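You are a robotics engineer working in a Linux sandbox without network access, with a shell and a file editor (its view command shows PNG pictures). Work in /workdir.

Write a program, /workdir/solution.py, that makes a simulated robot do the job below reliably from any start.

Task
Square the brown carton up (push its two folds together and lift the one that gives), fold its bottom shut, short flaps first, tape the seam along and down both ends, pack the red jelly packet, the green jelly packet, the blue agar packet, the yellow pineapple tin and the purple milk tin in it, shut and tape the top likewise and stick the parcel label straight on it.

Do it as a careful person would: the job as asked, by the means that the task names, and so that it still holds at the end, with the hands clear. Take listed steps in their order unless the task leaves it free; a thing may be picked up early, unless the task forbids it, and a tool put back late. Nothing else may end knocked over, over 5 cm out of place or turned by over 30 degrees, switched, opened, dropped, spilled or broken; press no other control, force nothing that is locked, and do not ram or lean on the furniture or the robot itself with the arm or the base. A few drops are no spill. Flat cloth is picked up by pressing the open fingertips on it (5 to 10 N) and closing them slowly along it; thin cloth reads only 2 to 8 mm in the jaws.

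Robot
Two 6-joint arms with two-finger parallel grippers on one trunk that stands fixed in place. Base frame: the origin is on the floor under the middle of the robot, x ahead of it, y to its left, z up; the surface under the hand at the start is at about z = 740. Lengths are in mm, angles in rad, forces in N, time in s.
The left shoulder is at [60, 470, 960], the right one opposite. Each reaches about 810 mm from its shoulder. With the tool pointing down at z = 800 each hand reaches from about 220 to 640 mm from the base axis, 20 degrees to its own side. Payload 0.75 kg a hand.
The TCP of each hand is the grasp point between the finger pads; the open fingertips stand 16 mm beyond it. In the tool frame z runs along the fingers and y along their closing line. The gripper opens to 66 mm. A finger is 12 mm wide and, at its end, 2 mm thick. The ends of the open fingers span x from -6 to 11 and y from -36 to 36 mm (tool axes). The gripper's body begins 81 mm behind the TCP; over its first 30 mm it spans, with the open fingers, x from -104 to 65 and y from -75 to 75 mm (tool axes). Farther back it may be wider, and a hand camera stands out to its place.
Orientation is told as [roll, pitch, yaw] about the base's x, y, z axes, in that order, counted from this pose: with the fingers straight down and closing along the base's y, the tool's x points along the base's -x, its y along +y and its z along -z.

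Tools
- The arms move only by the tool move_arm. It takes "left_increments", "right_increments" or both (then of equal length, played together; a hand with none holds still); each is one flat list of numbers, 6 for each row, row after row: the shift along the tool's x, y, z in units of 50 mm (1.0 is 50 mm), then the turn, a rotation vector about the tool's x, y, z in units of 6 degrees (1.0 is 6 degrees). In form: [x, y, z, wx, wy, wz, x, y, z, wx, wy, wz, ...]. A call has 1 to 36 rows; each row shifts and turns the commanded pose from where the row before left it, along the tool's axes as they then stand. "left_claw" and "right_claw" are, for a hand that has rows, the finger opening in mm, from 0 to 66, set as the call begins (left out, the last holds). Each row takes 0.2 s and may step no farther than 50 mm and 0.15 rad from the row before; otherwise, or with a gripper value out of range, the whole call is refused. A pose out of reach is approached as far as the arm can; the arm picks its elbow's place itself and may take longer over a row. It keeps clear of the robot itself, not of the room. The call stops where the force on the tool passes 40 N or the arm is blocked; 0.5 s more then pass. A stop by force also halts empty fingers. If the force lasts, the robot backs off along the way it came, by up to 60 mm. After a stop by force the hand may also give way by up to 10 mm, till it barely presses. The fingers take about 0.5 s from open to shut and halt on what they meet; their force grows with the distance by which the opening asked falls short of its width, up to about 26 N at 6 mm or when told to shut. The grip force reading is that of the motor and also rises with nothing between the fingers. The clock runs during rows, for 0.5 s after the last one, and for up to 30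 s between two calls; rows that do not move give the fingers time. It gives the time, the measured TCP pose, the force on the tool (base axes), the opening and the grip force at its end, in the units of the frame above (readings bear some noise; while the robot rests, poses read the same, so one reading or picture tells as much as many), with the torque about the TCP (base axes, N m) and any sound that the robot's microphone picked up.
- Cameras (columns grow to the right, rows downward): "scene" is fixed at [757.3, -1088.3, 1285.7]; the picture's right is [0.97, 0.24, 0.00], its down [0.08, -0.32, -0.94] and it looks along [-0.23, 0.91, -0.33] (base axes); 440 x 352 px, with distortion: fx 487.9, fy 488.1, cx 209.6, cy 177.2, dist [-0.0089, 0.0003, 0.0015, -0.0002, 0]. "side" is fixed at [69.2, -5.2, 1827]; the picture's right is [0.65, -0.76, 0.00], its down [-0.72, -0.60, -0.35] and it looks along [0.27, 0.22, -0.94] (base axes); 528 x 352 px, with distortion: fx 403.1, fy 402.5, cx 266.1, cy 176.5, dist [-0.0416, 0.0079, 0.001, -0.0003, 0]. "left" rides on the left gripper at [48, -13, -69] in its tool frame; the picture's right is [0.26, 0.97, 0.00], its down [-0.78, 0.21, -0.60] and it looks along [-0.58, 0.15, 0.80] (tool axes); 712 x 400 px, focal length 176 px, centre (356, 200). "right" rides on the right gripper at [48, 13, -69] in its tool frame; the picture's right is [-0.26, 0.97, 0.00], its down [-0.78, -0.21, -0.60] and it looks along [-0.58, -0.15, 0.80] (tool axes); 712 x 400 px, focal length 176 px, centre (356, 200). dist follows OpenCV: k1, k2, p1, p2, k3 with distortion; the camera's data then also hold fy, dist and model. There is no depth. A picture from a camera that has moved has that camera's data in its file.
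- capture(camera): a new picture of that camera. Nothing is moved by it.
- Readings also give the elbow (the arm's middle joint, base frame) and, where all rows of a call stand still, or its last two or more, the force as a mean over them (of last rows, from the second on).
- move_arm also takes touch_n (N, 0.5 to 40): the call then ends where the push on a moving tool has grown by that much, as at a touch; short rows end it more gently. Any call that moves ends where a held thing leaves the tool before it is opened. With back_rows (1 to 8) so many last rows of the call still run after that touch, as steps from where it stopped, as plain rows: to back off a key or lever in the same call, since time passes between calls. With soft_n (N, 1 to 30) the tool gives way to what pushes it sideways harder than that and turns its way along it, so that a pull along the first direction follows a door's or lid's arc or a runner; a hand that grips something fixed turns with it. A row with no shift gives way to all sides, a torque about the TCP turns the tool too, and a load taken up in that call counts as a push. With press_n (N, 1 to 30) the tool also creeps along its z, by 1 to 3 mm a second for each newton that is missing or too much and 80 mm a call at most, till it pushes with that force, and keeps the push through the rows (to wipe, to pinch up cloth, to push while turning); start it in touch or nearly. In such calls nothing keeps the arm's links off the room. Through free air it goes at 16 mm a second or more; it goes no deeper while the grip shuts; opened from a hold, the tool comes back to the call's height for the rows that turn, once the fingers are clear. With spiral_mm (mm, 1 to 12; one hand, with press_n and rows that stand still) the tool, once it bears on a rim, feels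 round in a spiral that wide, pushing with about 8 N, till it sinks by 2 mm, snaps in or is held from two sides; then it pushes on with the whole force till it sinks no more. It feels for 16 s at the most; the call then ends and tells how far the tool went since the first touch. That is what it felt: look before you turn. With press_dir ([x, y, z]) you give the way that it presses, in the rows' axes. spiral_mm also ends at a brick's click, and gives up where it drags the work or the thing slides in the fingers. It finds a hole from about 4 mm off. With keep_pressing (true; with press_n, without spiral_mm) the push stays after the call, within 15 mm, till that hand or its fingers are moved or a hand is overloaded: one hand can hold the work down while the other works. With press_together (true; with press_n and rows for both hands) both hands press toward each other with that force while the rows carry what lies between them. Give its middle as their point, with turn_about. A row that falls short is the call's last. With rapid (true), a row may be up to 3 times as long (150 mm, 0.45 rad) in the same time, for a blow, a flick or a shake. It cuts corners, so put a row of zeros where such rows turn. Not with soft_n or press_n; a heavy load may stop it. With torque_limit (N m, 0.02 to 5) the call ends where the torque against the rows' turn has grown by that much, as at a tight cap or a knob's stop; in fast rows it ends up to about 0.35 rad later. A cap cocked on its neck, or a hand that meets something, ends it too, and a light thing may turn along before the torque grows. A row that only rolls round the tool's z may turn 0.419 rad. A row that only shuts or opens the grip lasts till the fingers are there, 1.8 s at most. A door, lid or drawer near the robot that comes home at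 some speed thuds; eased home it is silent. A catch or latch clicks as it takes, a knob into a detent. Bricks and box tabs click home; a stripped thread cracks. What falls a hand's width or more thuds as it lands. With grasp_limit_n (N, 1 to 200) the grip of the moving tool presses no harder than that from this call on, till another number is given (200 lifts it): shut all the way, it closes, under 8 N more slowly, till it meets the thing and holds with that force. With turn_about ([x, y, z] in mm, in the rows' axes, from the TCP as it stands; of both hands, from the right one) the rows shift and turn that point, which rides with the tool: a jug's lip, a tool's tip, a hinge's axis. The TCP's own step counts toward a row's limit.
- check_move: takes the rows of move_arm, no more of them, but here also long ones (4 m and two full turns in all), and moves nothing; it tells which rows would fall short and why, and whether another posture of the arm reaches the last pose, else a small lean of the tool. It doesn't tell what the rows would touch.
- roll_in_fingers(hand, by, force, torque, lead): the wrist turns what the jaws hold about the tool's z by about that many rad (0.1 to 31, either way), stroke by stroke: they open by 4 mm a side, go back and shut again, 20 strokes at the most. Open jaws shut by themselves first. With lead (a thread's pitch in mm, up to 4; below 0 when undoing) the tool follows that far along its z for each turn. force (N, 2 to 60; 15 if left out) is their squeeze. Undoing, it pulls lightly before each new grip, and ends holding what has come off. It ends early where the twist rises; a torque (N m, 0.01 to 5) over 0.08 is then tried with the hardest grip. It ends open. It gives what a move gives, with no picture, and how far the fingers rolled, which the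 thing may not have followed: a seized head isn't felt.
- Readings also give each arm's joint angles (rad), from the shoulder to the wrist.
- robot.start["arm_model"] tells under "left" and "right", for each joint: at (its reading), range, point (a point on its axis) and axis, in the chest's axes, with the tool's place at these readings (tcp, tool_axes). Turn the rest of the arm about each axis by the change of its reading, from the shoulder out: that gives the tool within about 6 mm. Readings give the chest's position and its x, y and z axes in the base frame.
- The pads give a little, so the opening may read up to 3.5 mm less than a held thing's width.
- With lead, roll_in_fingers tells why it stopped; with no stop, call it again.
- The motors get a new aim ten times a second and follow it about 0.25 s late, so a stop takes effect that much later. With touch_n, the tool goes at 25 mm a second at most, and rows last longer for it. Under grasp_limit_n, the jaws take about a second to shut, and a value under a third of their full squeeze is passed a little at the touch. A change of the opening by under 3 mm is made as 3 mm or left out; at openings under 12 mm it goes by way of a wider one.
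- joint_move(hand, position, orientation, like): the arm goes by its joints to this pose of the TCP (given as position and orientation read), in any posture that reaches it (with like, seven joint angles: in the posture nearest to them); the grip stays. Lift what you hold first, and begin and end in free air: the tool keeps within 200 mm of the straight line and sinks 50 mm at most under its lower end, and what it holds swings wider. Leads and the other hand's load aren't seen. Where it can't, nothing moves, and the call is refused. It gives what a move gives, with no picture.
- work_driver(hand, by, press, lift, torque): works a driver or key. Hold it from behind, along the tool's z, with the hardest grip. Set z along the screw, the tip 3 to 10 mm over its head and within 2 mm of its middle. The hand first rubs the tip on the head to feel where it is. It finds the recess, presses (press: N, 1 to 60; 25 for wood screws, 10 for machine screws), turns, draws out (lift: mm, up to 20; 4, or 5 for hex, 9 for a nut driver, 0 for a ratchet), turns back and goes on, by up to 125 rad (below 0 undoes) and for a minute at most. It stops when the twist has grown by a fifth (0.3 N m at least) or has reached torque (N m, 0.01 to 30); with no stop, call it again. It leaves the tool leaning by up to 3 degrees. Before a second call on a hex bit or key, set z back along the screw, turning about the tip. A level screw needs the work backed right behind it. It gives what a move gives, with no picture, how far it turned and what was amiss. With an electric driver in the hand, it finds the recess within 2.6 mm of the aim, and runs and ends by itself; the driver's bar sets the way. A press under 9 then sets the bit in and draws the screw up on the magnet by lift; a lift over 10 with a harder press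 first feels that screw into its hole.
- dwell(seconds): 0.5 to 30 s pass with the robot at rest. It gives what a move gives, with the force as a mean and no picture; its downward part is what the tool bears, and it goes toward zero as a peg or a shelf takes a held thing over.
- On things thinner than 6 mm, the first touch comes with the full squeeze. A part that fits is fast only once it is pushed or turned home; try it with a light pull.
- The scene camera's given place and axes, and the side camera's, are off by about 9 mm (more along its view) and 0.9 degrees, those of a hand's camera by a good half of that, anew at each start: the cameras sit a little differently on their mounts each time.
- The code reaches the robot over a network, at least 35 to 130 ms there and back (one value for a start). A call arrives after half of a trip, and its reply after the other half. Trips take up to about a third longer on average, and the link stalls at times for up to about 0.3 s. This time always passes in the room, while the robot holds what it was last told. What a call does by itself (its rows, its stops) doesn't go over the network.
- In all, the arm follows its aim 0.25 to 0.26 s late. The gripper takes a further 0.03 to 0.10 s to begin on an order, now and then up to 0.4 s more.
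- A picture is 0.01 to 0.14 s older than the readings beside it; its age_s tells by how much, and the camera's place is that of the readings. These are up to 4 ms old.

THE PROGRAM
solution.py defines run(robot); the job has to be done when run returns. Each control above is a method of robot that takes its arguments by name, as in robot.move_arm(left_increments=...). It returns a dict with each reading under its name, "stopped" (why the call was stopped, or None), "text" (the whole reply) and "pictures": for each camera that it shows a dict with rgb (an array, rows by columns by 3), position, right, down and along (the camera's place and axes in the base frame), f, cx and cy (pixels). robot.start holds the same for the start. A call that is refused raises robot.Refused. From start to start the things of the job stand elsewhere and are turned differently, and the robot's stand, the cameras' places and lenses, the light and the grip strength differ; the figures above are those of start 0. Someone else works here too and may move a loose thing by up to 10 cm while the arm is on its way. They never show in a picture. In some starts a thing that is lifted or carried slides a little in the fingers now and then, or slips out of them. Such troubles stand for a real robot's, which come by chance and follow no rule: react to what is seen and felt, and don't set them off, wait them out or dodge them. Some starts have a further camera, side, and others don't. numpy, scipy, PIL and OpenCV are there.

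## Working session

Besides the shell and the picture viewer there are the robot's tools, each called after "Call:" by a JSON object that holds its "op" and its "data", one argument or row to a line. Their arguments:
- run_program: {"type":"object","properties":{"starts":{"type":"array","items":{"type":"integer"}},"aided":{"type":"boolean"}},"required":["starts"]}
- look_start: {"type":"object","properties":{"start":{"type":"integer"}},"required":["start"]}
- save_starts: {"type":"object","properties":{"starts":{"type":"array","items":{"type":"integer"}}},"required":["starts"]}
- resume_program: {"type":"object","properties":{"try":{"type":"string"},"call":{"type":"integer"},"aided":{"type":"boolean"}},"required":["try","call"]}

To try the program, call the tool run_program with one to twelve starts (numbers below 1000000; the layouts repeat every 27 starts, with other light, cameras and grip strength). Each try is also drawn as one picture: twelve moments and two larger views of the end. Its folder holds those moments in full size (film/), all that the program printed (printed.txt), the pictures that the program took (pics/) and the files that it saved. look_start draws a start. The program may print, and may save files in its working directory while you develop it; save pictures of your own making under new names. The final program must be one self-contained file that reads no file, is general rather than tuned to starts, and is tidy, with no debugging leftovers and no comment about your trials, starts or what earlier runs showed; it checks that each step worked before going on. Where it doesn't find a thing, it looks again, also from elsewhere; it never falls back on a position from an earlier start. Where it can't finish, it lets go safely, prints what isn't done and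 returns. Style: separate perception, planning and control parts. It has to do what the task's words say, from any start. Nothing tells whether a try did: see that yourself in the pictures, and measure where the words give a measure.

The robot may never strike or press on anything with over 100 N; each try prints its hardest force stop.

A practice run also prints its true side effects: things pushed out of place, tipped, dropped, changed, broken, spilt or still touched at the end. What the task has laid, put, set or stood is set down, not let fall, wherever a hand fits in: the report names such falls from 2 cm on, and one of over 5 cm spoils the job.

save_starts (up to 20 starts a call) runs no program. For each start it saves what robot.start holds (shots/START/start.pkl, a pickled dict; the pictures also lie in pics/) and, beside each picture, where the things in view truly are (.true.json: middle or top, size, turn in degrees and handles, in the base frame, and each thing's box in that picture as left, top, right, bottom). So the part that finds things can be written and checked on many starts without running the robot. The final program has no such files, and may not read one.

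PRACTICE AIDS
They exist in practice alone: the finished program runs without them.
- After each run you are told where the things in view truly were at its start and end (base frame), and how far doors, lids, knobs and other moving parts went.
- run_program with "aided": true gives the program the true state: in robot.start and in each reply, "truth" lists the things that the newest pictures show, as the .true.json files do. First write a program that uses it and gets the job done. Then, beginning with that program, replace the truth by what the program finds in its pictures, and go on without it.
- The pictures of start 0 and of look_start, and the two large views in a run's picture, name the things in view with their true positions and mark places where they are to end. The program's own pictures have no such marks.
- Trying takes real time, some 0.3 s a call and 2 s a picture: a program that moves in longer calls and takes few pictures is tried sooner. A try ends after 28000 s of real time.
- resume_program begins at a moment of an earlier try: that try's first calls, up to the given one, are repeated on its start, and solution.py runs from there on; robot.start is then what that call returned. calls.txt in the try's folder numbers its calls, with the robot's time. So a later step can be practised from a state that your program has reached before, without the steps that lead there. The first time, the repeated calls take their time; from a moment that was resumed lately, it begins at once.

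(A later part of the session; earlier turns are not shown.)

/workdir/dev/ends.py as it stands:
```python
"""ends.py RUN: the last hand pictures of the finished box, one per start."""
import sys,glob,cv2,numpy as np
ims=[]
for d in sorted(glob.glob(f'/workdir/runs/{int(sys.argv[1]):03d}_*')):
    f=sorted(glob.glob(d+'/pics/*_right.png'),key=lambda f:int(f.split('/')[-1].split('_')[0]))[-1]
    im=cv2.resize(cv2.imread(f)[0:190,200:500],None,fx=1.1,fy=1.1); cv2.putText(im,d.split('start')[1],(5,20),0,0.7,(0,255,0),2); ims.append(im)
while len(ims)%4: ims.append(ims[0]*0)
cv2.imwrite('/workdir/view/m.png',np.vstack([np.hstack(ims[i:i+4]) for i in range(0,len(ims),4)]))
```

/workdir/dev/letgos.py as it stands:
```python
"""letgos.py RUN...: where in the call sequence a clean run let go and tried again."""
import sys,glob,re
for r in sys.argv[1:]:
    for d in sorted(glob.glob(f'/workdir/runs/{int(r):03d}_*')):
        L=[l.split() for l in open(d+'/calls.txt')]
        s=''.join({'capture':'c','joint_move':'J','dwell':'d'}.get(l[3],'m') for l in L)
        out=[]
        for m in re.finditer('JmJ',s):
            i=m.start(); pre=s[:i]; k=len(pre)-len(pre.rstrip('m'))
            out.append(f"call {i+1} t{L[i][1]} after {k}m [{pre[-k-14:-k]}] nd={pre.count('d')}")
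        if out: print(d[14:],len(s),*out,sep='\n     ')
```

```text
truly, parts that move: brown carton back bottom flap turns from 90 (shut) to 0 (open) degrees: 0 at the start, -1.5 to 90.6 on the way, 90 at the end; brown carton back wall turns from 90 (shut) to 0 (open) degrees: 178 at the start, 45 to 178 on the way, 92.6 at the end; brown carton front bottom flap turns from 90 (shut) to 0 (open) degrees: 0 at the start, -1.4 to 90.5 on the way, 90.1 at the end; brown carton left bottom flap turns from 90 (shut) to 0 (open) degrees: 0 at the start, -0.6 to 172 on the way, 89.7 at the end; brown carton left wall turns from 90 (shut) to 0 (open) degrees: 2 at the start, 2 to 135 on the way, 87.4 at the end; brown carton back top flap turns from 90 (shut) to 0 (open) degrees: 0 at the start, -82.1 to 90.3 on the way, 90.3 at the end; brown carton front top flap turns from 90 (shut) to 0 (open) degrees: 0 at the start, -70.6 to 90.6 on the way, 90.3 at the end; brown carton left top flap turns from 90 (shut) to 0 (open) degrees: 0 at the start, -74.4 to 117.5 on the way, 90 at the end
The box is packed, taped and labelled.

start 1124: the program ran to its end; ended at 940 s after 387 calls; force stops 0; side effects: none; picture: runs/203_start1124/film.png
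truly, at the start (base frame, mm): red jelly packet middle [298.0, 417.0, 755.0], turned -104.0 degrees; brown carton inside top [409.0, 175.0, 818.0], turned -100.0 degrees; green jelly packet middle [392.0, 399.0, 755.0], turned -89.0 degrees; blue agar packet middle [416.0, 523.0, 752.0], turned -105.0 degrees; yellow pineapple tin middle [336.0, 528.0, 758.0], turned -67.0 degrees; purple milk tin middle [347.0, -293.0, 757.0], turned -88.0 degrees; parcel label middle [531.0, 457.0, 815.0], turned -76.0 degrees; brown carton back bottom flap middle [341.0, 35.0, 751.0], turned to 0.0 degrees (shut 90.0, open 0.0); brown carton right bottom flap middle [340.0, 4.0, 744.0], turned to -0.0 degrees (shut 90.0, open 0.0); brown carton back wall middle [423.0, 21.0, 751.0], turned to 178.0 degrees (shut 90.0, open 0.0); brown carton right wall middle [418.0, -9.0, 744.0], turned to 2.0 degrees (shut 90.0, open 0.0); brown carton front bottom flap middle [366.0, 183.0, 742.0], turned to 0.0 degrees (shut 90.0, open 0.0); brown carton left bottom flap middle [375.0, 212.0, 748.0], turned to 0.0 degrees (shut 90.0, open 0.0); brown carton back top flap middle [506.0, 7.0, 751.0], turned to 0.0 degrees (shut 90.0, open 0.0); brown carton right top flap middle [497.0, -22.0, 744.0], turned to -0.0 degrees (shut 90.0, open 0.0); brown carton left wall middle [453.0, 198.0, 748.0], turned to 2.0 degrees (shut 90.0, open 0.0)
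truly, at the end (base frame, mm): red jelly packet middle [479.0, -5.0, 762.0], turned -52.0 degrees; green jelly packet middle [414.0, -48.0, 762.0], turned -53.0 degrees; blue agar packet middle [340.0, 51.0, 759.0], turned -53.0 degrees; yellow pineapple tin middle [393.0, 96.0, 765.0], turned -40.0 degrees; purple milk tin middle [420.0, 36.0, 760.0], turned -101.0 degrees; parcel label middle [385.0, 3.0, 835.0], turned -143.0 degrees; label feeder middle [556.0, 463.0, 777.0], turned -76.0 degrees; red tape gun middle [445.0, -189.0, 769.0], turned 8.0 degrees; brown carton left top flap middle [368.0, 75.0, 829.0], turned to 90.0 degrees (shut 90.0, open 0.0); brown carton left wall middle [343.0, 104.0, 787.0], turned to 87.5 degrees (shut 90.0, open 0.0); brown carton front top flap middle [437.0, 46.0, 833.0], turned to 90.3 degrees (shut 90.0, open 0.0); brown carton right top flap middle [450.0, -35.0, 829.0], turned to 90.0 degrees (shut 90.0, open 0.0); brown carton right wall middle [474.0, -65.0, 787.0], turned to 87.5 degrees (shut 90.0, open 0.0); brown carton back top flap middle [380.0, -6.0, 833.0], turned to 90.3 degrees (shut 90.0, open 0.0); brown carton left bottom flap middle [368.0, 75.0, 745.0], turned to 89.7 degrees (shut 90.0, open 0.0)
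truly, parts that move: brown carton back bottom flap turns from 90 (shut) to 0 (open) degrees: 0 at the start, 0 to 90.6 on the way, 90 at the end; brown carton right bottom flap turns from 90 (shut) to 0 (open) degrees: -0 at the start, -1.2 to 172 on the way, 89.7 at the end; brown carton back wall turns from 90 (shut) to 0 (open) degrees: 178 at the start, 45 to 178 on the way, 92.5 at the end; brown carton right wall turns from 90 (shut) to 0 (open) degrees: 2 at the start, 2 to 135 on the way, 87.5 at the end; brown carton front bottom flap turns from 90 (shut) to 0 (open) degrees: 0 at the start, 0 to 90.6 on the way, 90 at the end; brown carton left bottom flap turns from 90 (shut) to 0 (open) degrees: 0 at the start, -1.7 to 172 on the way, 89.7 at the end; brown carton back top flap turns from 90 (shut) to 0 (open) degrees: 0 at the start, -80.6 to 90.3 on the way, 90.3 at the end; brown carton right top flap turns from 90 (shut) to 0 (open) degrees: -0 at the start, -77.3 to 114.5 on the way, 90 at the end
The box is packed, taped and labelled.

start 1125: the program ran to its end; ended at 987 s after 424 calls; force stops 0; side effects: none; picture: runs/203_start1125/film.png
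truly, at the start (base frame, mm): brown carton middle [497.0, 183.0, 742.0], turned -111.0 degrees; red jelly packet middle [362.0, 437.0, 755.0], turned -110.0 degrees; brown carton inside top [460.0, 197.0, 818.0], turned -111.0 degrees; green jelly packet middle [448.0, 411.0, 755.0], turned -86.0 degrees; blue agar packet middle [477.0, 528.0, 752.0], turned -67.0 degrees; yellow pineapple tin middle [351.0, 531.0, 758.0], turned -106.0 degrees; purple milk tin middle [423.0, -285.0, 757.0], turned -108.0 degrees; parcel label middle [577.0, 463.0, 815.0], turned -76.0 degrees; brown carton right bottom flap middle [357.0, 44.0, 744.0], turned to -0.0 degrees (shut 90.0, open 0.0); brown carton back bottom flap middle [364.0, 74.0, 751.0], turned to 0.0 degrees (shut 90.0, open 0.0); brown carton back wall middle [442.0, 43.0, 751.0], turned to 178.0 degrees (shut 90.0, open 0.0); brown carton back top flap middle [521.0, 13.0, 751.0], turned to 0.0 degrees (shut 90.0, open 0.0); brown carton left bottom flap middle [433.0, 240.0, 748.0], turned to 0.0 degrees (shut 90.0, open 0.0); brown carton front bottom flap middle [419.0, 213.0, 742.0], turned to 0.0 degrees (shut 90.0, open 0.0); brown carton left wall middle [508.0, 211.0, 748.0], turned to 2.0 degrees (shut 90.0, open 0.0); red tape gun middle [510.0, -165.0, 769.0], turned 10.0 degrees
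truly, at the end (base frame, mm): brown carton middle [462.0, 72.0, 787.0], turned -52.0 degrees; red jelly packet middle [466.0, -2.0, 762.0], turned -53.0 degrees; brown carton inside top [402.0, 24.0, 748.0], turned -52.0 degrees; green jelly packet middle [409.0, -50.0, 762.0], turned -53.0 degrees; blue agar packet middle [339.0, 52.0, 759.0], turned -52.0 degrees; yellow pineapple tin middle [394.0, 101.0, 765.0], turned -85.0 degrees; purple milk tin middle [415.0, 38.0, 760.0], turned -142.0 degrees; parcel label middle [381.0, 3.0, 835.0], turned -142.0 degrees; label feeder middle [603.0, 469.0, 777.0], turned -76.0 degrees; red tape gun middle [496.0, -181.0, 769.0], turned 10.0 degrees; brown carton left top flap middle [363.0, 76.0, 829.0], turned to 90.0 degrees (shut 90.0, open 0.0); brown carton left wall middle [338.0, 105.0, 787.0], turned to 87.4 degrees (shut 90.0, open 0.0); brown carton front top flap middle [432.0, 48.0, 833.0], turned to 90.3 degrees (shut 90.0, open 0.0); brown carton right top flap middle [445.0, -33.0, 829.0], turned to 90.0 degrees (shut 90.0, open 0.0); brown carton right wall middle [470.0, -62.0, 787.0], turned to 87.4 degrees (shut 90.0, open 0.0); brown carton left bottom flap middle [363.0, 76.0, 745.0], turned to 89.7 degrees (shut 90.0, open 0.0)
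truly, parts that move: brown carton right bottom flap turns from 90 (shut) to 0 (open) degrees: -0 at the start, -1.1 to 172 on the way, 89.7 at the end; brown carton back bottom flap turns from 90 (shut) to 0 (open) degrees: 0 at the start, -1.2 to 90.5 on the way, 90 at the end; brown carton back wall turns from 90 (shut) to 0 (open) degrees: 178 at the start, 45 to 178 on the way, 92.6 at the end; brown carton back top flap turns from 90 (shut) to 0 (open) degrees: 0 at the start, -80.3 to 90.3 on the way, 90.3 at the end; brown carton left bottom flap turns from 90 (shut) to 0 (open) degrees: 0 at the start, -0.8 to 172 on the way, 89.7 at the end; brown carton front bottom flap turns from 90 (shut) to 0 (open) degrees: 0 at the start, -0.3 to 90.5 on the way, 90.1 at the end; brown carton left wall turns from 90 (shut) to 0 (open) degrees: 2 at the start, 2 to 135 on the way, 87.4 at the end; brown carton left top flap turns from 90 (shut) to 0 (open) degrees: 0 at the start, -75.4 to 116.9 on the way, 90 at the end
The box is packed, taped and labelled.

start 1126: the program ran to its end; ended at 886 s after 361 calls; force stops 0; side effects: none; picture: runs/203_start1126/film.png
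truly, at the start (base frame, mm): brown carton middle [451.0, 76.0, 742.0], turned -104.0 degrees; red jelly packet middle [333.0, 326.0, 755.0], turned -85.0 degrees; brown carton inside top [412.0, 86.0, 818.0], turned -104.0 degrees; green jelly packet middle [413.0, 301.0, 755.0], turned -93.0 degrees; blue agar packet middle [392.0, 436.0, 752.0], turned -84.0 degrees; yellow pineapple tin middle [299.0, 446.0, 758.0], turned -85.0 degrees; purple milk tin middle [395.0, -381.0, 757.0], turned -87.0 degrees; parcel label middle [514.0, 364.0, 815.0], turned -79.0 degrees; brown carton back bottom flap middle [334.0, -49.0, 751.0], turned to 0.0 degrees (shut 90.0, open 0.0); brown carton back wall middle [415.0, -69.0, 751.0], turned to 178.0 degrees (shut 90.0, open 0.0); brown carton right bottom flap middle [330.0, -79.0, 744.0], turned to -0.0 degrees (shut 90.0, open 0.0); brown carton right wall middle [408.0, -99.0, 744.0], turned to 2.0 degrees (shut 90.0, open 0.0); brown carton front bottom flap middle [369.0, 96.0, 742.0], turned to 0.0 degrees (shut 90.0, open 0.0); brown carton left bottom flap middle [380.0, 125.0, 748.0], turned to 0.0 degrees (shut 90.0, open 0.0); label feeder middle [539.0, 369.0, 777.0], turned -79.0 degrees; brown carton back top flap middle [496.0, -89.0, 751.0], turned to 0.0 degrees (shut 90.0, open 0.0)
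truly, at the end (base frame, mm): red jelly packet middle [471.0, -1.0, 762.0], turned -50.0 degrees; brown carton inside top [404.0, 24.0, 748.0], turned -49.0 degrees; green jelly packet middle [420.0, -50.0, 762.0], turned 134.0 degrees; blue agar packet middle [340.0, 50.0, 759.0], turned -50.0 degrees; yellow pineapple tin middle [392.0, 100.0, 765.0], turned -63.0 degrees; purple milk tin middle [417.0, 40.0, 762.0], turned -75.0 degrees; parcel label middle [386.0, 4.0, 835.0], turned -140.0 degrees; label feeder middle [539.0, 369.0, 777.0], turned -79.0 degrees; red tape gun middle [447.0, -268.0, 769.0], turned 10.0 degrees; brown carton left top flap middle [362.0, 75.0, 829.0], turned to 90.0 degrees (shut 90.0, open 0.0); brown carton left wall middle [336.0, 102.0, 787.0], turned to 87.4 degrees (shut 90.0, open 0.0); brown carton front top flap middle [433.0, 49.0, 833.0], turned to 90.3 degrees (shut 90.0, open 0.0); brown carton right top flap middle [450.0, -32.0, 829.0], turned to 90.0 degrees (shut 90.0, open 0.0); brown carton right wall middle [475.0, -60.0, 787.0], turned to 87.4 degrees (shut 90.0, open 0.0); brown carton back top flap middle [379.0, -6.0, 833.0], turned to 90.3 degrees (shut 90.0, open 0.0); brown carton left bottom flap middle [362.0, 75.0, 745.0], turned to 89.7 degrees (shut 90.0, open 0.0)
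truly, parts that move: brown carton back bottom flap turns from 90 (shut) to 0 (open) degrees: 0 at the start, 0 to 90.5 on the way, 90 at the end; brown carton back wall turns from 90 (shut) to 0 (open) degrees: 178 at the start, 45 to 178 on the way, 92.6 at the end; brown carton right bottom flap turns from 90 (shut) to 0 (open) degrees: -0 at the start, -1.3 to 172 on the way, 89.7 at the end; brown carton right wall turns from 90 (shut) to 0 (open) degrees: 2 at the start, 2 to 135 on the way, 87.4 at the end; brown carton front bottom flap turns from 90 (shut) to 0 (open) degrees: 0 at the start, 0 to 90.5 on the way, 90 at the end; brown carton left bottom flap turns from 90 (shut) to 0 (open) degrees: 0 at the start, -1 to 172 on the way, 89.7 at the end; brown carton back top flap turns from 90 (shut) to 0 (open) degrees: 0 at the start, -79.2 to 90.3 on the way, 90.3 at the end; brown carton right top flap turns from 90 (shut) to 0 (open) degrees: -0 at the start, -78.1 to 114.5 on the way, 90 at the end
The box is packed, taped and labelled.

start 1127: the program ran to its end; ended at 871 s after 360 calls; force stops 0; side effects: none; picture: runs/203_start1127/film.png
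truly, at the start (base frame, mm): brown carton middle [475.0, 131.0, 742.0], turned -102.0 degrees; red jelly packet middle [341.0, 387.0, 755.0], turned -102.0 degrees; brown carton inside top [437.0, 140.0, 818.0], turned -102.0 degrees; green jelly packet middle [415.0, 360.0, 755.0], turned -90.0 degrees; blue agar packet middle [426.0, 471.0, 752.0], turned -73.0 degrees; yellow pineapple tin middle [315.0, 492.0, 758.0], turned -105.0 degrees; purple milk tin middle [404.0, -343.0, 757.0], turned -108.0 degrees; parcel label middle [552.0, 423.0, 815.0], turned -100.0 degrees; brown carton back bottom flap middle [361.0, 3.0, 751.0], turned to 0.0 degrees (shut 90.0, open 0.0); brown carton right bottom flap middle [358.0, -27.0, 744.0], turned to -0.0 degrees (shut 90.0, open 0.0); brown carton back wall middle [443.0, -15.0, 751.0], turned to 178.0 degrees (shut 90.0, open 0.0); brown carton front bottom flap middle [393.0, 149.0, 742.0], turned to 0.0 degrees (shut 90.0, open 0.0); brown carton left bottom flap middle [404.0, 178.0, 748.0], turned to 0.0 degrees (shut 90.0, open 0.0); brown carton left wall middle [482.0, 161.0, 748.0], turned to 2.0 degrees (shut 90.0, open 0.0); brown carton back top flap middle [525.0, -33.0, 751.0], turned to 0.0 degrees (shut 90.0, open 0.0); red tape gun middle [460.0, -215.0, 769.0], turned 10.0 degrees
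truly, at the end (base frame, mm): brown carton middle [451.0, 77.0, 787.0], turned -50.0 degrees; red jelly packet middle [456.0, 6.0, 762.0], turned -51.0 degrees; green jelly packet middle [400.0, -43.0, 762.0], turned -50.0 degrees; blue agar packet middle [327.0, 54.0, 759.0], turned -50.0 degrees; yellow pineapple tin middle [377.0, 103.0, 765.0], turned -80.0 degrees; purple milk tin middle [405.0, 45.0, 762.0], turned -97.0 degrees; parcel label middle [373.0, 6.0, 836.0], turned -140.0 degrees; label feeder middle [578.0, 418.0, 777.0], turned -100.0 degrees; red tape gun middle [444.0, -215.0, 769.0], turned 9.0 degrees; brown carton left top flap middle [351.0, 79.0, 829.0], turned to 90.0 degrees (shut 90.0, open 0.0); brown carton left wall middle [325.0, 107.0, 787.0], turned to 87.4 degrees (shut 90.0, open 0.0); brown carton front top flap middle [421.0, 53.0, 833.0], turned to 90.3 degrees (shut 90.0, open 0.0); brown carton right top flap middle [437.0, -28.0, 829.0], turned to 90.0 degrees (shut 90.0, open 0.0); brown carton right wall middle [463.0, -56.0, 787.0], turned to 87.4 degrees (shut 90.0, open 0.0); brown carton left bottom flap middle [351.0, 79.0, 745.0], turned to 89.7 degrees (shut 90.0, open 0.0); brown carton back top flap middle [367.0, -2.0, 833.0], turned to 90.3 degrees (shut 90.0, open 0.0)
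truly, parts that move: brown carton back bottom flap turns from 90 (shut) to 0 (open) degrees: 0 at the start, -1.5 to 90.6 on the way, 90 at the end; brown carton right bottom flap turns from 90 (shut) to 0 (open) degrees: -0 at the start, -0.5 to 172 on the way, 89.7 at the end; brown carton back wall turns from 90 (shut) to 0 (open) degrees: 178 at the start, 45 to 178 on the way, 92.6 at the end; brown carton front bottom flap turns from 90 (shut) to 0 (open) degrees: 0 at the start, -1.4 to 90.6 on the way, 90.1 at the end; brown carton left bottom flap turns from 90 (shut) to 0 (open) degrees: 0 at the start, -0.5 to 172 on the way, 89.7 at the end; brown carton left wall turns from 90 (shut) to 0 (open) degrees: 2 at the start, 2 to 135 on the way, 87.4 at the end; brown carton back top flap turns from 90 (shut) to 0 (open) degrees: 0 at the start, -79.5 to 90.3 on the way, 90.3 at the end; brown carton left top flap turns from 90 (shut) to 0 (open) degrees: 0 at the start, -72.8 to 115.5 on the way, 90 at the end
The box is packed, taped and labelled.

start 1128: the program ran to its end; ended at 850 s after 361 calls; force stops 0; side effects: none; picture: runs/203_start1128/film.png
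truly, at the start (base frame, mm): brown carton middle [444.0, 29.0, 742.0], turned -118.0 degrees; red jelly packet middle [339.0, 282.0, 755.0], turned -77.0 degrees; brown carton inside top [409.0, 47.0, 818.0], turned -118.0 degrees; green jelly packet middle [414.0, 330.0, 755.0], turned -87.0 degrees; blue agar packet middle [436.0, 435.0, 752.0], turned -93.0 degrees; yellow pineapple tin middle [335.0, 407.0, 758.0], turned -94.0 degrees; purple milk tin middle [362.0, -395.0, 757.0], turned -99.0 degrees; parcel label middle [536.0, 391.0, 815.0], turned -107.0 degrees; brown carton back bottom flap middle [299.0, -64.0, 751.0], turned to 0.0 degrees (shut 90.0, open 0.0); brown carton back wall middle [373.0, -103.0, 751.0], turned to 178.0 degrees (shut 90.0, open 0.0); brown carton right bottom flap middle [289.0, -92.0, 744.0], turned to -0.0 degrees (shut 90.0, open 0.0); brown carton front bottom flap middle [370.0, 68.0, 742.0], turned to 0.0 degrees (shut 90.0, open 0.0); brown carton left bottom flap middle [388.0, 93.0, 748.0], turned to 0.0 degrees (shut 90.0, open 0.0); brown carton left wall middle [458.0, 55.0, 748.0], turned to 2.0 degrees (shut 90.0, open 0.0); brown carton back top flap middle [447.0, -143.0, 751.0], turned to 0.0 degrees (shut 90.0, open 0.0); brown carton front top flap middle [518.0, -11.0, 742.0], turned to 0.0 degrees (shut 90.0, open 0.0)
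truly, at the end (base frame, mm): brown carton middle [460.0, 69.0, 787.0], turned -51.0 degrees; red jelly packet middle [472.0, -3.0, 762.0], turned -51.0 degrees; brown carton inside top [400.0, 21.0, 748.0], turned -51.0 degrees; green jelly packet middle [414.0, -53.0, 762.0], turned -52.0 degrees; blue agar packet middle [339.0, 47.0, 759.0], turned -49.0 degrees; yellow pineapple tin middle [391.0, 98.0, 765.0], turned -66.0 degrees; purple milk tin middle [416.0, 39.0, 760.0], turned -93.0 degrees; parcel label middle [378.0, 1.0, 835.0], turned -141.0 degrees; label feeder middle [561.0, 383.0, 777.0], turned -107.0 degrees; red tape gun middle [448.0, -263.0, 769.0], turned 10.0 degrees; brown carton left top flap middle [360.0, 73.0, 829.0], turned to 90.0 degrees (shut 90.0, open 0.0); brown carton left wall middle [335.0, 101.0, 787.0], turned to 87.4 degrees (shut 90.0, open 0.0); brown carton front top flap middle [430.0, 45.0, 833.0], turned to 90.3 degrees (shut 90.0, open 0.0); brown carton right top flap middle [444.0, -36.0, 829.0], turned to 90.0 degrees (shut 90.0, open 0.0); brown carton right wall middle [469.0, -65.0, 787.0], turned to 87.4 degrees (shut 90.0, open 0.0); brown carton back top flap middle [374.0, -8.0, 833.0], turned to 90.3 degrees (shut 90.0, open 0.0)
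truly, parts that move: brown carton back bottom flap turns from 90 (shut) to 0 (open) degrees: 0 at the start, -1.5 to 90.5 on the way, 90 at the end; brown carton back wall turns from 90 (shut) to 0 (open) degrees: 178 at the start, 45 to 178 on the way, 92.6 at the end; brown carton right bottom flap turns from 90 (shut) to 0 (open) degrees: -0 at the start, -2.3 to 172 on the way, 89.7 at the end; brown carton front bottom flap turns from 90 (shut) to 0 (open) degrees: 0 at the start, -1.4 to 90.5 on the way, 90.1 at the end; brown carton left bottom flap turns from 90 (shut) to 0 (open) degrees: 0 at the start, -2.3 to 172 on the way, 89.7 at the end; brown carton left wall turns from 90 (shut) to 0 (open) degrees: 2 at the start, 2 to 135 on the way, 87.4 at the end; brown carton back top flap turns from 90 (shut) to 0 (open) degrees: 0 at the start, -80.6 to 90.3 on the way, 90.3 at the end; brown carton front top flap turns from 90 (shut) to 0 (open) degrees: 0 at the start, -72.3 to 90.5 on the way, 90.3 at the end
The box is packed, taped and labelled.

start 1129: the program ran to its end; ended at 925 s after 398 calls; force stops 0; side effects: none; picture: runs/203_start1129/film.png
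truly, at the start (base frame, mm): red jelly packet middle [324.0, 194.0, 755.0], turned -108.0 degrees; brown carton inside top [431.0, -35.0, 818.0], turned -89.0 degrees; green jelly packet middle [403.0, 228.0, 755.0], turned -87.0 degrees; blue agar packet middle [424.0, 354.0, 752.0], turned -99.0 degrees; yellow pineapple tin middle [310.0, 335.0, 758.0], turned -73.0 degrees; purple milk tin middle [398.0, -493.0, 757.0], turned -91.0 degrees; parcel label middle [568.0, 245.0, 815.0], turned -77.0 degrees; brown carton back bottom flap middle [389.0, -186.0, 751.0], turned to 0.0 degrees (shut 90.0, open 0.0); brown carton front bottom flap middle [387.0, -36.0, 742.0], turned to 0.0 degrees (shut 90.0, open 0.0); brown carton right bottom flap middle [393.0, -216.0, 744.0], turned to -0.0 degrees (shut 90.0, open 0.0); brown carton left bottom flap middle [390.0, -6.0, 748.0], turned to 0.0 degrees (shut 90.0, open 0.0); brown carton back wall middle [473.0, -185.0, 751.0], turned to 178.0 degrees (shut 90.0, open 0.0); brown carton right wall middle [473.0, -215.0, 744.0], turned to 2.0 degrees (shut 90.0, open 0.0); brown carton left wall middle [470.0, -5.0, 748.0], turned to 2.0 degrees (shut 90.0, open 0.0); brown carton back top flap middle [557.0, -183.0, 751.0], turned to 0.0 degrees (shut 90.0, open 0.0); brown carton front top flap middle [554.0, -33.0, 742.0], turned to 0.0 degrees (shut 90.0, open 0.0)
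truly, at the end (base frame, mm): brown carton middle [455.0, 58.0, 787.0], turned -53.0 degrees; red jelly packet middle [461.0, -17.0, 762.0], turned -55.0 degrees; brown carton inside top [394.0, 11.0, 748.0], turned -53.0 degrees; green jelly packet middle [401.0, -58.0, 762.0], turned -54.0 degrees; blue agar packet middle [332.0, 33.0, 759.0], turned -58.0 degrees; yellow pineapple tin middle [388.0, 87.0, 765.0], turned -44.0 degrees; purple milk tin middle [406.0, 26.0, 762.0], turned -91.0 degrees; parcel label middle [378.0, -7.0, 835.0], turned -142.0 degrees; red tape gun middle [442.0, -370.0, 769.0], turned 7.0 degrees; label feeder middle [594.0, 250.0, 777.0], turned -77.0 degrees; brown carton left top flap middle [356.0, 64.0, 829.0], turned to 90.0 degrees (shut 90.0, open 0.0); brown carton right top flap middle [437.0, -47.0, 829.0], turned to 90.0 degrees (shut 90.0, open 0.0); brown carton left wall middle [331.0, 94.0, 787.0], turned to 87.4 degrees (shut 90.0, open 0.0); brown carton right wall middle [461.0, -76.0, 787.0], turned to 87.4 degrees (shut 90.0, open 0.0); brown carton front top flap middle [425.0, 35.0, 833.0], turned to 90.3 degrees (shut 90.0, open 0.0); brown carton back top flap middle [368.0, -17.0, 833.0], turned to 90.3 degrees (shut 90.0, open 0.0)
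truly, parts that move: brown carton back bottom flap turns from 90 (shut) to 0 (open) degrees: 0 at the start, -1.3 to 90.5 on the way, 90 at the end; brown carton front bottom flap turns from 90 (shut) to 0 (open) degrees: 0 at the start, -0.9 to 90.5 on the way, 90 at the end; brown carton right bottom flap turns from 90 (shut) to 0 (open) degrees: -0 at the start, -2.2 to 172 on the way, 89.7 at the end; brown carton left bottom flap turns from 90 (shut) to 0 (open) degrees: 0 at the start, -1.3 to 172 on the way, 89.7 at the end; brown carton back wall turns from 90 (shut) to 0 (open) degrees: 178 at the start, 45 to 178 on the way, 92.6 at the end; brown carton right wall turns from 90 (shut) to 0 (open) degrees: 2 at the start, 2 to 135 on the way, 87.4 at the end; brown carton left wall turns from 90 (shut) to 0 (open) degrees: 2 at the start, 2 to 135 on the way, 87.4 at the end; brown carton back top flap turns from 90 (shut) to 0 (open) degrees: 0 at the start, -80.8 to 90.3 on the way, 90.3 at the end
The box is packed, taped and labelled.

start 1130: the program ran to its end; ended at 880 s after 364 calls; force stops 0; side effects: none; picture: runs/203_start1130/film.png
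truly, at the start (base frame, mm): brown carton middle [428.0, 70.0, 742.0], turned -86.0 degrees; red jelly packet middle [303.0, 331.0, 755.0], turned -79.0 degrees; brown carton inside top [388.0, 67.0, 818.0], turned -86.0 degrees; green jelly packet middle [401.0, 318.0, 755.0], turned -86.0 degrees; blue agar packet middle [438.0, 423.0, 752.0], turned -76.0 degrees; yellow pineapple tin middle [339.0, 432.0, 758.0], turned -76.0 degrees; purple milk tin middle [405.0, -394.0, 757.0], turned -80.0 degrees; parcel label middle [567.0, 345.0, 815.0], turned -89.0 degrees; brown carton back bottom flap middle [354.0, -86.0, 751.0], turned to 0.0 degrees (shut 90.0, open 0.0); brown carton back wall middle [438.0, -80.0, 751.0], turned to 178.0 degrees (shut 90.0, open 0.0); brown carton right bottom flap middle [360.0, -115.0, 744.0], turned to -0.0 degrees (shut 90.0, open 0.0); brown carton front bottom flap middle [344.0, 64.0, 742.0], turned to 0.0 degrees (shut 90.0, open 0.0); brown carton left bottom flap middle [346.0, 94.0, 748.0], turned to 0.0 degrees (shut 90.0, open 0.0); brown carton left wall middle [425.0, 100.0, 748.0], turned to 2.0 degrees (shut 90.0, open 0.0); brown carton back top flap middle [522.0, -74.0, 751.0], turned to 0.0 degrees (shut 90.0, open 0.0); brown carton front top flap middle [511.0, 76.0, 742.0], turned to 0.0 degrees (shut 90.0, open 0.0)
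truly, at the end (base frame, mm): red jelly packet middle [457.0, -19.0, 762.0], turned -54.0 degrees; brown carton inside top [390.0, 8.0, 748.0], turned -52.0 degrees; green jelly packet middle [397.0, -62.0, 762.0], turned -53.0 degrees; blue agar packet middle [324.0, 36.0, 759.0], turned -51.0 degrees; yellow pineapple tin middle [376.0, 81.0, 765.0], turned -49.0 degrees; parcel label middle [370.0, -14.0, 835.0], turned -142.0 degrees; red tape gun middle [450.0, -273.0, 769.0], turned 8.0 degrees; label feeder middle [593.0, 345.0, 777.0], turned -89.0 degrees; brown carton left top flap middle [351.0, 61.0, 829.0], turned to 90.0 degrees (shut 90.0, open 0.0); brown carton left wall middle [326.0, 90.0, 787.0], turned to 87.5 degrees (shut 90.0, open 0.0); brown carton right top flap middle [433.0, -49.0, 829.0], turned to 90.0 degrees (shut 90.0, open 0.0); brown carton front top flap middle [421.0, 32.0, 833.0], turned to 90.3 degrees (shut 90.0, open 0.0); brown carton right wall middle [458.0, -78.0, 787.0], turned to 87.5 degrees (shut 90.0, open 0.0); brown carton back top flap middle [364.0, -21.0, 833.0], turned to 90.3 degrees (shut 90.0, open 0.0); brown carton back wall middle [334.0, -44.0, 787.0], turned to 92.5 degrees (shut 90.0, open 0.0)
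truly, parts that move: brown carton back bottom flap turns from 90 (shut) to 0 (open) degrees: 0 at the start, 0 to 90.6 on the way, 90 at the end; brown carton back wall turns from 90 (shut) to 0 (open) degrees: 178 at the start, 45 to 178 on the way, 92.5 at the end; brown carton right bottom flap turns from 90 (shut) to 0 (open) degrees: -0 at the start, -0.2 to 172 on the way, 89.7 at the end; brown carton front bottom flap turns from 90 (shut) to 0 (open) degrees: 0 at the start, -0.9 to 90.7 on the way, 90 at the end; brown carton left bottom flap turns from 90 (shut) to 0 (open) degrees: 0 at the start, -0.5 to 172 on the way, 89.7 at the end; brown carton left wall turns from 90 (shut) to 0 (open) degrees: 2 at the start, 2 to 135 on the way, 87.5 at the end; brown carton back top flap turns from 90 (shut) to 0 (open) degrees: 0 at the start, -79.4 to 90.3 on the way, 90.3 at the end; brown carton front top flap turns from 90 (shut) to 0 (open) degrees: 0 at the start, -71.9 to 90.5 on the way, 90.3 at the end
The box is packed, taped and labelled.

start 1131: the program ran to its end; ended at 860 s after 361 calls; force stops 0; side effects: none; picture: runs/203_start1131/film.png
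truly, at the start (base frame, mm): brown carton middle [448.0, 79.0, 742.0], turned -119.0 degrees; red jelly packet middle [298.0, 365.0, 755.0], turned -86.0 degrees; brown carton inside top [413.0, 98.0, 818.0], turned -119.0 degrees; green jelly packet middle [409.0, 339.0, 755.0], turned -87.0 degrees; blue agar packet middle [414.0, 461.0, 752.0], turned -93.0 degrees; yellow pineapple tin middle [344.0, 492.0, 758.0], turned -87.0 degrees; purple milk tin middle [356.0, -336.0, 757.0], turned -88.0 degrees; parcel label middle [555.0, 366.0, 815.0], turned -66.0 degrees; brown carton back bottom flap middle [302.0, -12.0, 751.0], turned to 0.0 degrees (shut 90.0, open 0.0); brown carton right bottom flap middle [291.0, -40.0, 744.0], turned to -0.0 degrees (shut 90.0, open 0.0); brown carton back wall middle [376.0, -52.0, 751.0], turned to 178.0 degrees (shut 90.0, open 0.0); brown carton front bottom flap middle [374.0, 119.0, 742.0], turned to 0.0 degrees (shut 90.0, open 0.0); brown carton left bottom flap middle [392.0, 144.0, 748.0], turned to 0.0 degrees (shut 90.0, open 0.0); brown carton back top flap middle [449.0, -92.0, 751.0], turned to 0.0 degrees (shut 90.0, open 0.0); brown carton left wall middle [462.0, 106.0, 748.0], turned to 2.0 degrees (shut 90.0, open 0.0); label feeder middle [579.0, 377.0, 777.0], turned -66.0 degrees
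truly, at the end (base frame, mm): brown carton middle [464.0, 74.0, 787.0], turned -52.0 degrees; red jelly packet middle [473.0, 0.0, 762.0], turned -54.0 degrees; brown carton inside top [404.0, 27.0, 748.0], turned -52.0 degrees; green jelly packet middle [413.0, -46.0, 762.0], turned -55.0 degrees; blue agar packet middle [344.0, 57.0, 759.0], turned -51.0 degrees; yellow pineapple tin middle [394.0, 102.0, 765.0], turned -64.0 degrees; purple milk tin middle [417.0, 41.0, 760.0], turned -80.0 degrees; parcel label middle [384.0, 6.0, 835.0], turned -143.0 degrees; label feeder middle [579.0, 377.0, 777.0], turned -66.0 degrees; red tape gun middle [446.0, -218.0, 769.0], turned 9.0 degrees; brown carton left top flap middle [365.0, 79.0, 829.0], turned to 90.0 degrees (shut 90.0, open 0.0); brown carton left wall middle [340.0, 109.0, 787.0], turned to 87.5 degrees (shut 90.0, open 0.0); brown carton front top flap middle [434.0, 50.0, 833.0], turned to 90.3 degrees (shut 90.0, open 0.0); brown carton right top flap middle [446.0, -31.0, 829.0], turned to 90.0 degrees (shut 90.0, open 0.0); brown carton right wall middle [471.0, -61.0, 787.0], turned to 87.5 degrees (shut 90.0, open 0.0); brown carton left bottom flap middle [365.0, 79.0, 745.0], turned to 89.7 degrees (shut 90.0, open 0.0)
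truly, parts that move: brown carton back bottom flap turns from 90 (shut) to 0 (open) degrees: 0 at the start, -1.4 to 90.6 on the way, 90 at the end; brown carton right bottom flap turns from 90 (shut) to 0 (open) degrees: -0 at the start, -1.9 to 172 on the way, 89.7 at the end; brown carton back wall turns from 90 (shut) to 0 (open) degrees: 178 at the start, 45 to 178 on the way, 92.5 at the end; brown carton front bottom flap turns from 90 (shut) to 0 (open) degrees: 0 at the start, -1.4 to 90.5 on the way, 90.1 at the end; brown carton left bottom flap turns from 90 (shut) to 0 (open) degrees: 0 at the start, -1.8 to 172 on the way, 89.7 at the end; brown carton back top flap turns from 90 (shut) to 0 (open) degrees: 0 at the start, -79.4 to 90.3 on the way, 90.3 at the end; brown carton left wall turns from 90 (shut) to 0 (open) degrees: 2 at the start, 2 to 135 on the way, 87.5 at the end; brown carton left top flap turns from 90 (shut) to 0 (open) degrees: 0 at the start, -72.8 to 117.5 on the way, 90 at the end
The box is packed, taped and labelled.

start 1132: the program ran to its end; ended at 867 s after 361 calls; force stops 0; side effects: none; picture: runs/203_start1132/film.png
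truly, at the start (base frame, mm): brown carton middle [473.0, -40.0, 742.0], turned -86.0 degrees; red jelly packet middle [308.0, 233.0, 755.0], turned -90.0 degrees; brown carton inside top [434.0, -43.0, 818.0], turned -86.0 degrees; green jelly packet middle [408.0, 226.0, 755.0], turned -99.0 degrees; blue agar packet middle [388.0, 338.0, 752.0], turned -81.0 degrees; yellow pineapple tin middle [314.0, 324.0, 758.0], turned -75.0 degrees; purple milk tin middle [371.0, -487.0, 757.0], turned -74.0 degrees; parcel label middle [558.0, 215.0, 815.0], turned -97.0 degrees; label feeder middle [584.0, 212.0, 777.0], turned -97.0 degrees; brown carton left bottom flap middle [392.0, -16.0, 748.0], turned to 0.0 degrees (shut 90.0, open 0.0); brown carton front bottom flap middle [390.0, -46.0, 742.0], turned to 0.0 degrees (shut 90.0, open 0.0); brown carton back bottom flap middle [401.0, -196.0, 751.0], turned to 0.0 degrees (shut 90.0, open 0.0); brown carton left wall middle [471.0, -10.0, 748.0], turned to 2.0 degrees (shut 90.0, open 0.0); brown carton right bottom flap middle [407.0, -226.0, 744.0], turned to -0.0 degrees (shut 90.0, open 0.0); brown carton back wall middle [484.0, -190.0, 751.0], turned to 178.0 degrees (shut 90.0, open 0.0); brown carton left top flap middle [551.0, -4.0, 748.0], turned to 0.0 degrees (shut 90.0, open 0.0)
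truly, at the end (base frame, mm): brown carton middle [457.0, 68.0, 787.0], turned -50.0 degrees; red jelly packet middle [470.0, -6.0, 762.0], turned -50.0 degrees; brown carton inside top [398.0, 20.0, 748.0], turned -50.0 degrees; green jelly packet middle [411.0, -53.0, 762.0], turned -53.0 degrees; blue agar packet middle [338.0, 46.0, 759.0], turned -50.0 degrees; yellow pineapple tin middle [387.0, 95.0, 765.0], turned -51.0 degrees; purple milk tin middle [417.0, 39.0, 760.0], turned -60.0 degrees; parcel label middle [381.0, 2.0, 835.0], turned -140.0 degrees; red tape gun middle [445.0, -368.0, 769.0], turned 10.0 degrees; label feeder middle [584.0, 212.0, 777.0], turned -97.0 degrees; brown carton left top flap middle [358.0, 71.0, 829.0], turned to 90.0 degrees (shut 90.0, open 0.0); brown carton left wall middle [332.0, 99.0, 787.0], turned to 87.4 degrees (shut 90.0, open 0.0); brown carton front top flap middle [428.0, 44.0, 833.0], turned to 90.3 degrees (shut 90.0, open 0.0); brown carton right top flap middle [443.0, -37.0, 829.0], turned to 90.0 degrees (shut 90.0, open 0.0); brown carton right wall middle [468.0, -65.0, 787.0], turned to 87.4 degrees (shut 90.0, open 0.0); brown carton back top flap middle [372.0, -10.0, 833.0], turned to 90.3 degrees (shut 90.0, open 0.0)
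truly, parts that move: brown carton left bottom flap turns from 90 (shut) to 0 (open) degrees: 0 at the start, -0.9 to 172 on the way, 89.7 at the end; brown carton front bottom flap turns from 90 (shut) to 0 (open) degrees: 0 at the start, 0 to 90.5 on the way, 90.1 at the end; brown carton back bottom flap turns from 90 (shut) to 0 (open) degrees: 0 at the start, -0.2 to 90.5 on the way, 90 at the end; brown carton left wall turns from 90 (shut) to 0 (open) degrees: 2 at the start, 2 to 135 on the way, 87.4 at the end; brown carton right bottom flap turns from 90 (shut) to 0 (open) degrees: -0 at the start, -1 to 172 on the way, 89.7 at the end; brown carton back wall turns from 90 (shut) to 0 (open) degrees: 178 at the start, 45 to 178 on the way, 92.6 at the end; brown carton left top flap turns from 90 (shut) to 0 (open) degrees: 0 at the start, -71.6 to 114.7 on the way, 90 at the end; brown carton back top flap turns from 90 (shut) to 0 (open) degrees: 0 at the start, -80.3 to 90.3 on the way, 90.3 at the end
The box is packed, taped and labelled.
```

```bash
cd /workdir && cmp solution.py x/final_v10.py && echo same && python3 dev/ends.py 203 && python3 dev/letgos.py 203 | tail -60
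```

```text
same
203_start1121
     390
     call 219 t517.1 after 4m [mmmmmcmmmmmcmc] nd=1
203_start1122
     392
     call 207 t494.1 after 5m [mmmmmcmmmmmcmc] nd=1
203_start1124
     387
     call 45 t75.9 after 6m [ccmccmccmccmmc] nd=0
203_start1125
     424
     call 112 t227.3 after 6m [mmmmmmmmmmmmcc] nd=0
203_start1129
     398
     call 220 t502.9 after 5m [mmmmmcmmmmmcmc] nd=1
```

View /workdir/view/m.png

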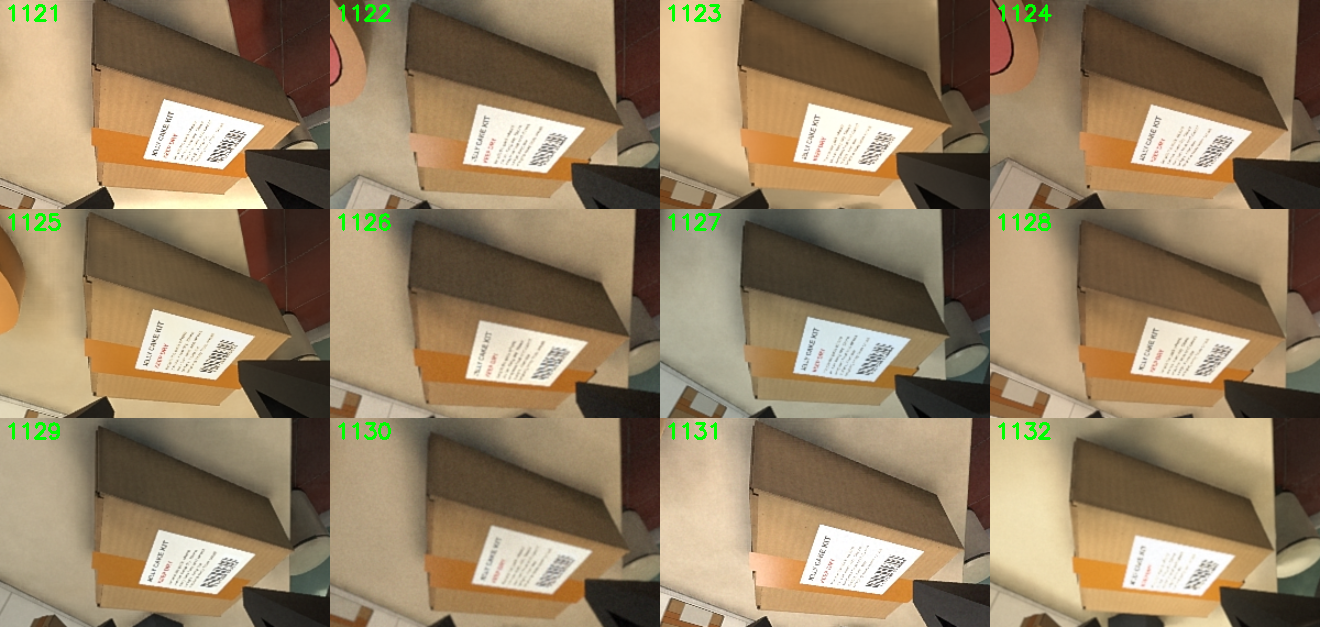

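```bash
cd /workdir && cat dev/letgos.py && cat dev/retries.py && cat dev/callpics.py && ls runs | tail -15
```

```text
"""letgos.py RUN...: where in the call sequence a clean run let go and tried again."""
import sys,glob,re
for r in sys.argv[1:]:
    for d in sorted(glob.glob(f'/workdir/runs/{int(r):03d}_*')):
        L=[l.split() for l in open(d+'/calls.txt')]
        s=''.join({'capture':'c','joint_move':'J','dwell':'d'}.get(l[3],'m') for l in L)
        out=[]
        for m in re.finditer('JmJ',s):
            i=m.start(); pre=s[:i]; k=len(pre)-len(pre.rstrip('m'))
            out.append(f"call {i+1} t{L[i][1]} after {k}m [{pre[-k-14:-k]}] nd={pre.count('d')}")
        if out: print(d[14:],len(s),*out,sep='\n     ')
"""retries.py RUN start:call ...: per retry, the last picture before it and pictures after it."""
import sys,glob,cv2,numpy as np
rows=[]
for item in sys.argv[2:]:
    st,c=item.split(':'); c=int(c); d=f'/workdir/runs/{sys.argv[1]}_start{st}'
    caps=[int(l.split()[0]) for l in open(d+'/calls.txt') if 'capture' in l]
    fs=sorted([f for f in glob.glob(d+'/pics/*.png') if not f.split('/')[-1].startswith('000')],key=lambda f:int(f.split('/')[-1].split('_')[0]))
    k=max(i for i,n in enumerate(caps) if n<c); cam=fs[k].split('_')[-1]
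    after=[i for i in range(k+1,len(caps)) if fs[i].endswith(cam)]
    ims=[]
    for i in [k]+[after[j] for j in (1,2,5,7)]:
        im=cv2.resize(cv2.imread(fs[i])[:300,130:580],None,fx=.59,fy=.59,interpolation=cv2.INTER_AREA); cv2.putText(im,f'{st} #{caps[i]}',(5,16),0,0.5,(0,255,0),2); ims.append(im)
    rows.append(np.hstack(ims))
cv2.imwrite('/workdir/view/m.png',np.vstack(rows))
"""callpics.py RUNDIR a b [scale]: montage of the pictures taken in calls a..b."""
import sys,glob,cv2,numpy as np
d,a,b=sys.argv[1],int(sys.argv[2]),int(sys.argv[3]); s=float(sys.argv[4]) if len(sys.argv)>4 else 0.46
caps=[(int(l.split()[0]),l.split()[1]) for l in open(d+'/calls.txt') if 'capture' in l]
fs=sorted([f for f in glob.glob(d+'/pics/*.png') if not f.split('/')[-1].startswith('000')],key=lambda f:int(f.split('/')[-1].split('_')[0]))
assert len(fs)==len(caps),(len(fs),len(caps))
ims=[]
for (n,t),f in zip(caps,fs):
    if a<=n<=b:
        im=cv2.resize(cv2.imread(f),None,fx=s,fy=s,interpolation=cv2.INTER_AREA); cv2.putText(im,f'{n} {t}s '+f.split('_')[-1][0],(5,16),0,0.5,(0,255,0),2); ims.append(im)
k=max(1,int(1330//ims[0].shape[1]))
while len(ims)%k: ims.append(ims[0]*0)
cv2.imwrite('/workdir/view/m.png',np.vstack([np.hstack(ims[i:i+k]) for i in range(0,len(ims),k)]))
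200_start1120
201_start1111
202_start1116
203_start1121
203_start1122
203_start1123
203_start1124
203_start1125
203_start1126
203_start1127
203_start1128
203_start1129
203_start1130
203_start1131
203_start1132
```

```bash
cd /workdir && python3 dev/retries.py 203 1121:219 1122:207 1124:45 1125:112 1129:220; for s in 1121 1122 1124 1125 1129; do echo == $s; cat runs/203_start$s/printed.txt | tail -5; done; sed -n 30,50p runs/203_start1124/calls.txt | cut -c1-200; echo; sed -n 92,116p runs/203_start1125/calls.txt | cut -c1-200
```

```text
== 1121
The box is packed, taped and labelled.
== 1122
The box is packed, taped and labelled.
== 1124
The box is packed, taped and labelled.
== 1125
The box is packed, taped and labelled.
== 1129
The box is packed, taped and labelled.
30 41.0 s move_arm
31 41.1 s capture
32 41.2 s capture
33 46.5 s move_arm
34 46.6 s capture
35 46.7 s capture
36 58.3 s move_arm
37 61.1 s move_arm
38 61.2 s capture
39 63.5 s move_arm
40 65.3 s move_arm
41 69.2 s move_arm
42 71.8 s move_arm
43 73.2 s move_arm
44 74.8 s move_arm
45 75.9 s joint_move
46 78.7 s move_arm
47 80.1 s joint_move
48 82.3 s move_arm
49 82.4 s capture
50 84.3 s move_arm

92 175.9 s move_arm
93 178.1 s move_arm
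94 179.2 s move_arm
95 182.8 s move_arm
96 183.8 s move_arm
97 184.8 s move_arm
98 185.7 s move_arm
99 189.3 s move_arm
100 197.1 s move_arm
101 198.3 s move_arm
102 204.1 s move_arm
103 207.0 s move_arm
104 207.1 s capture
105 207.1 s capture
106 213.2 s move_arm
107 215.3 s move_arm
108 216.5 s move_arm
109 219.8 s move_arm
110 221.5 s move_arm
111 225.1 s move_arm
112 227.3 s joint_move
113 230.9 s move_arm
114 233.1 s joint_move
115 235.9 s move_arm
116 235.9 s capture
```

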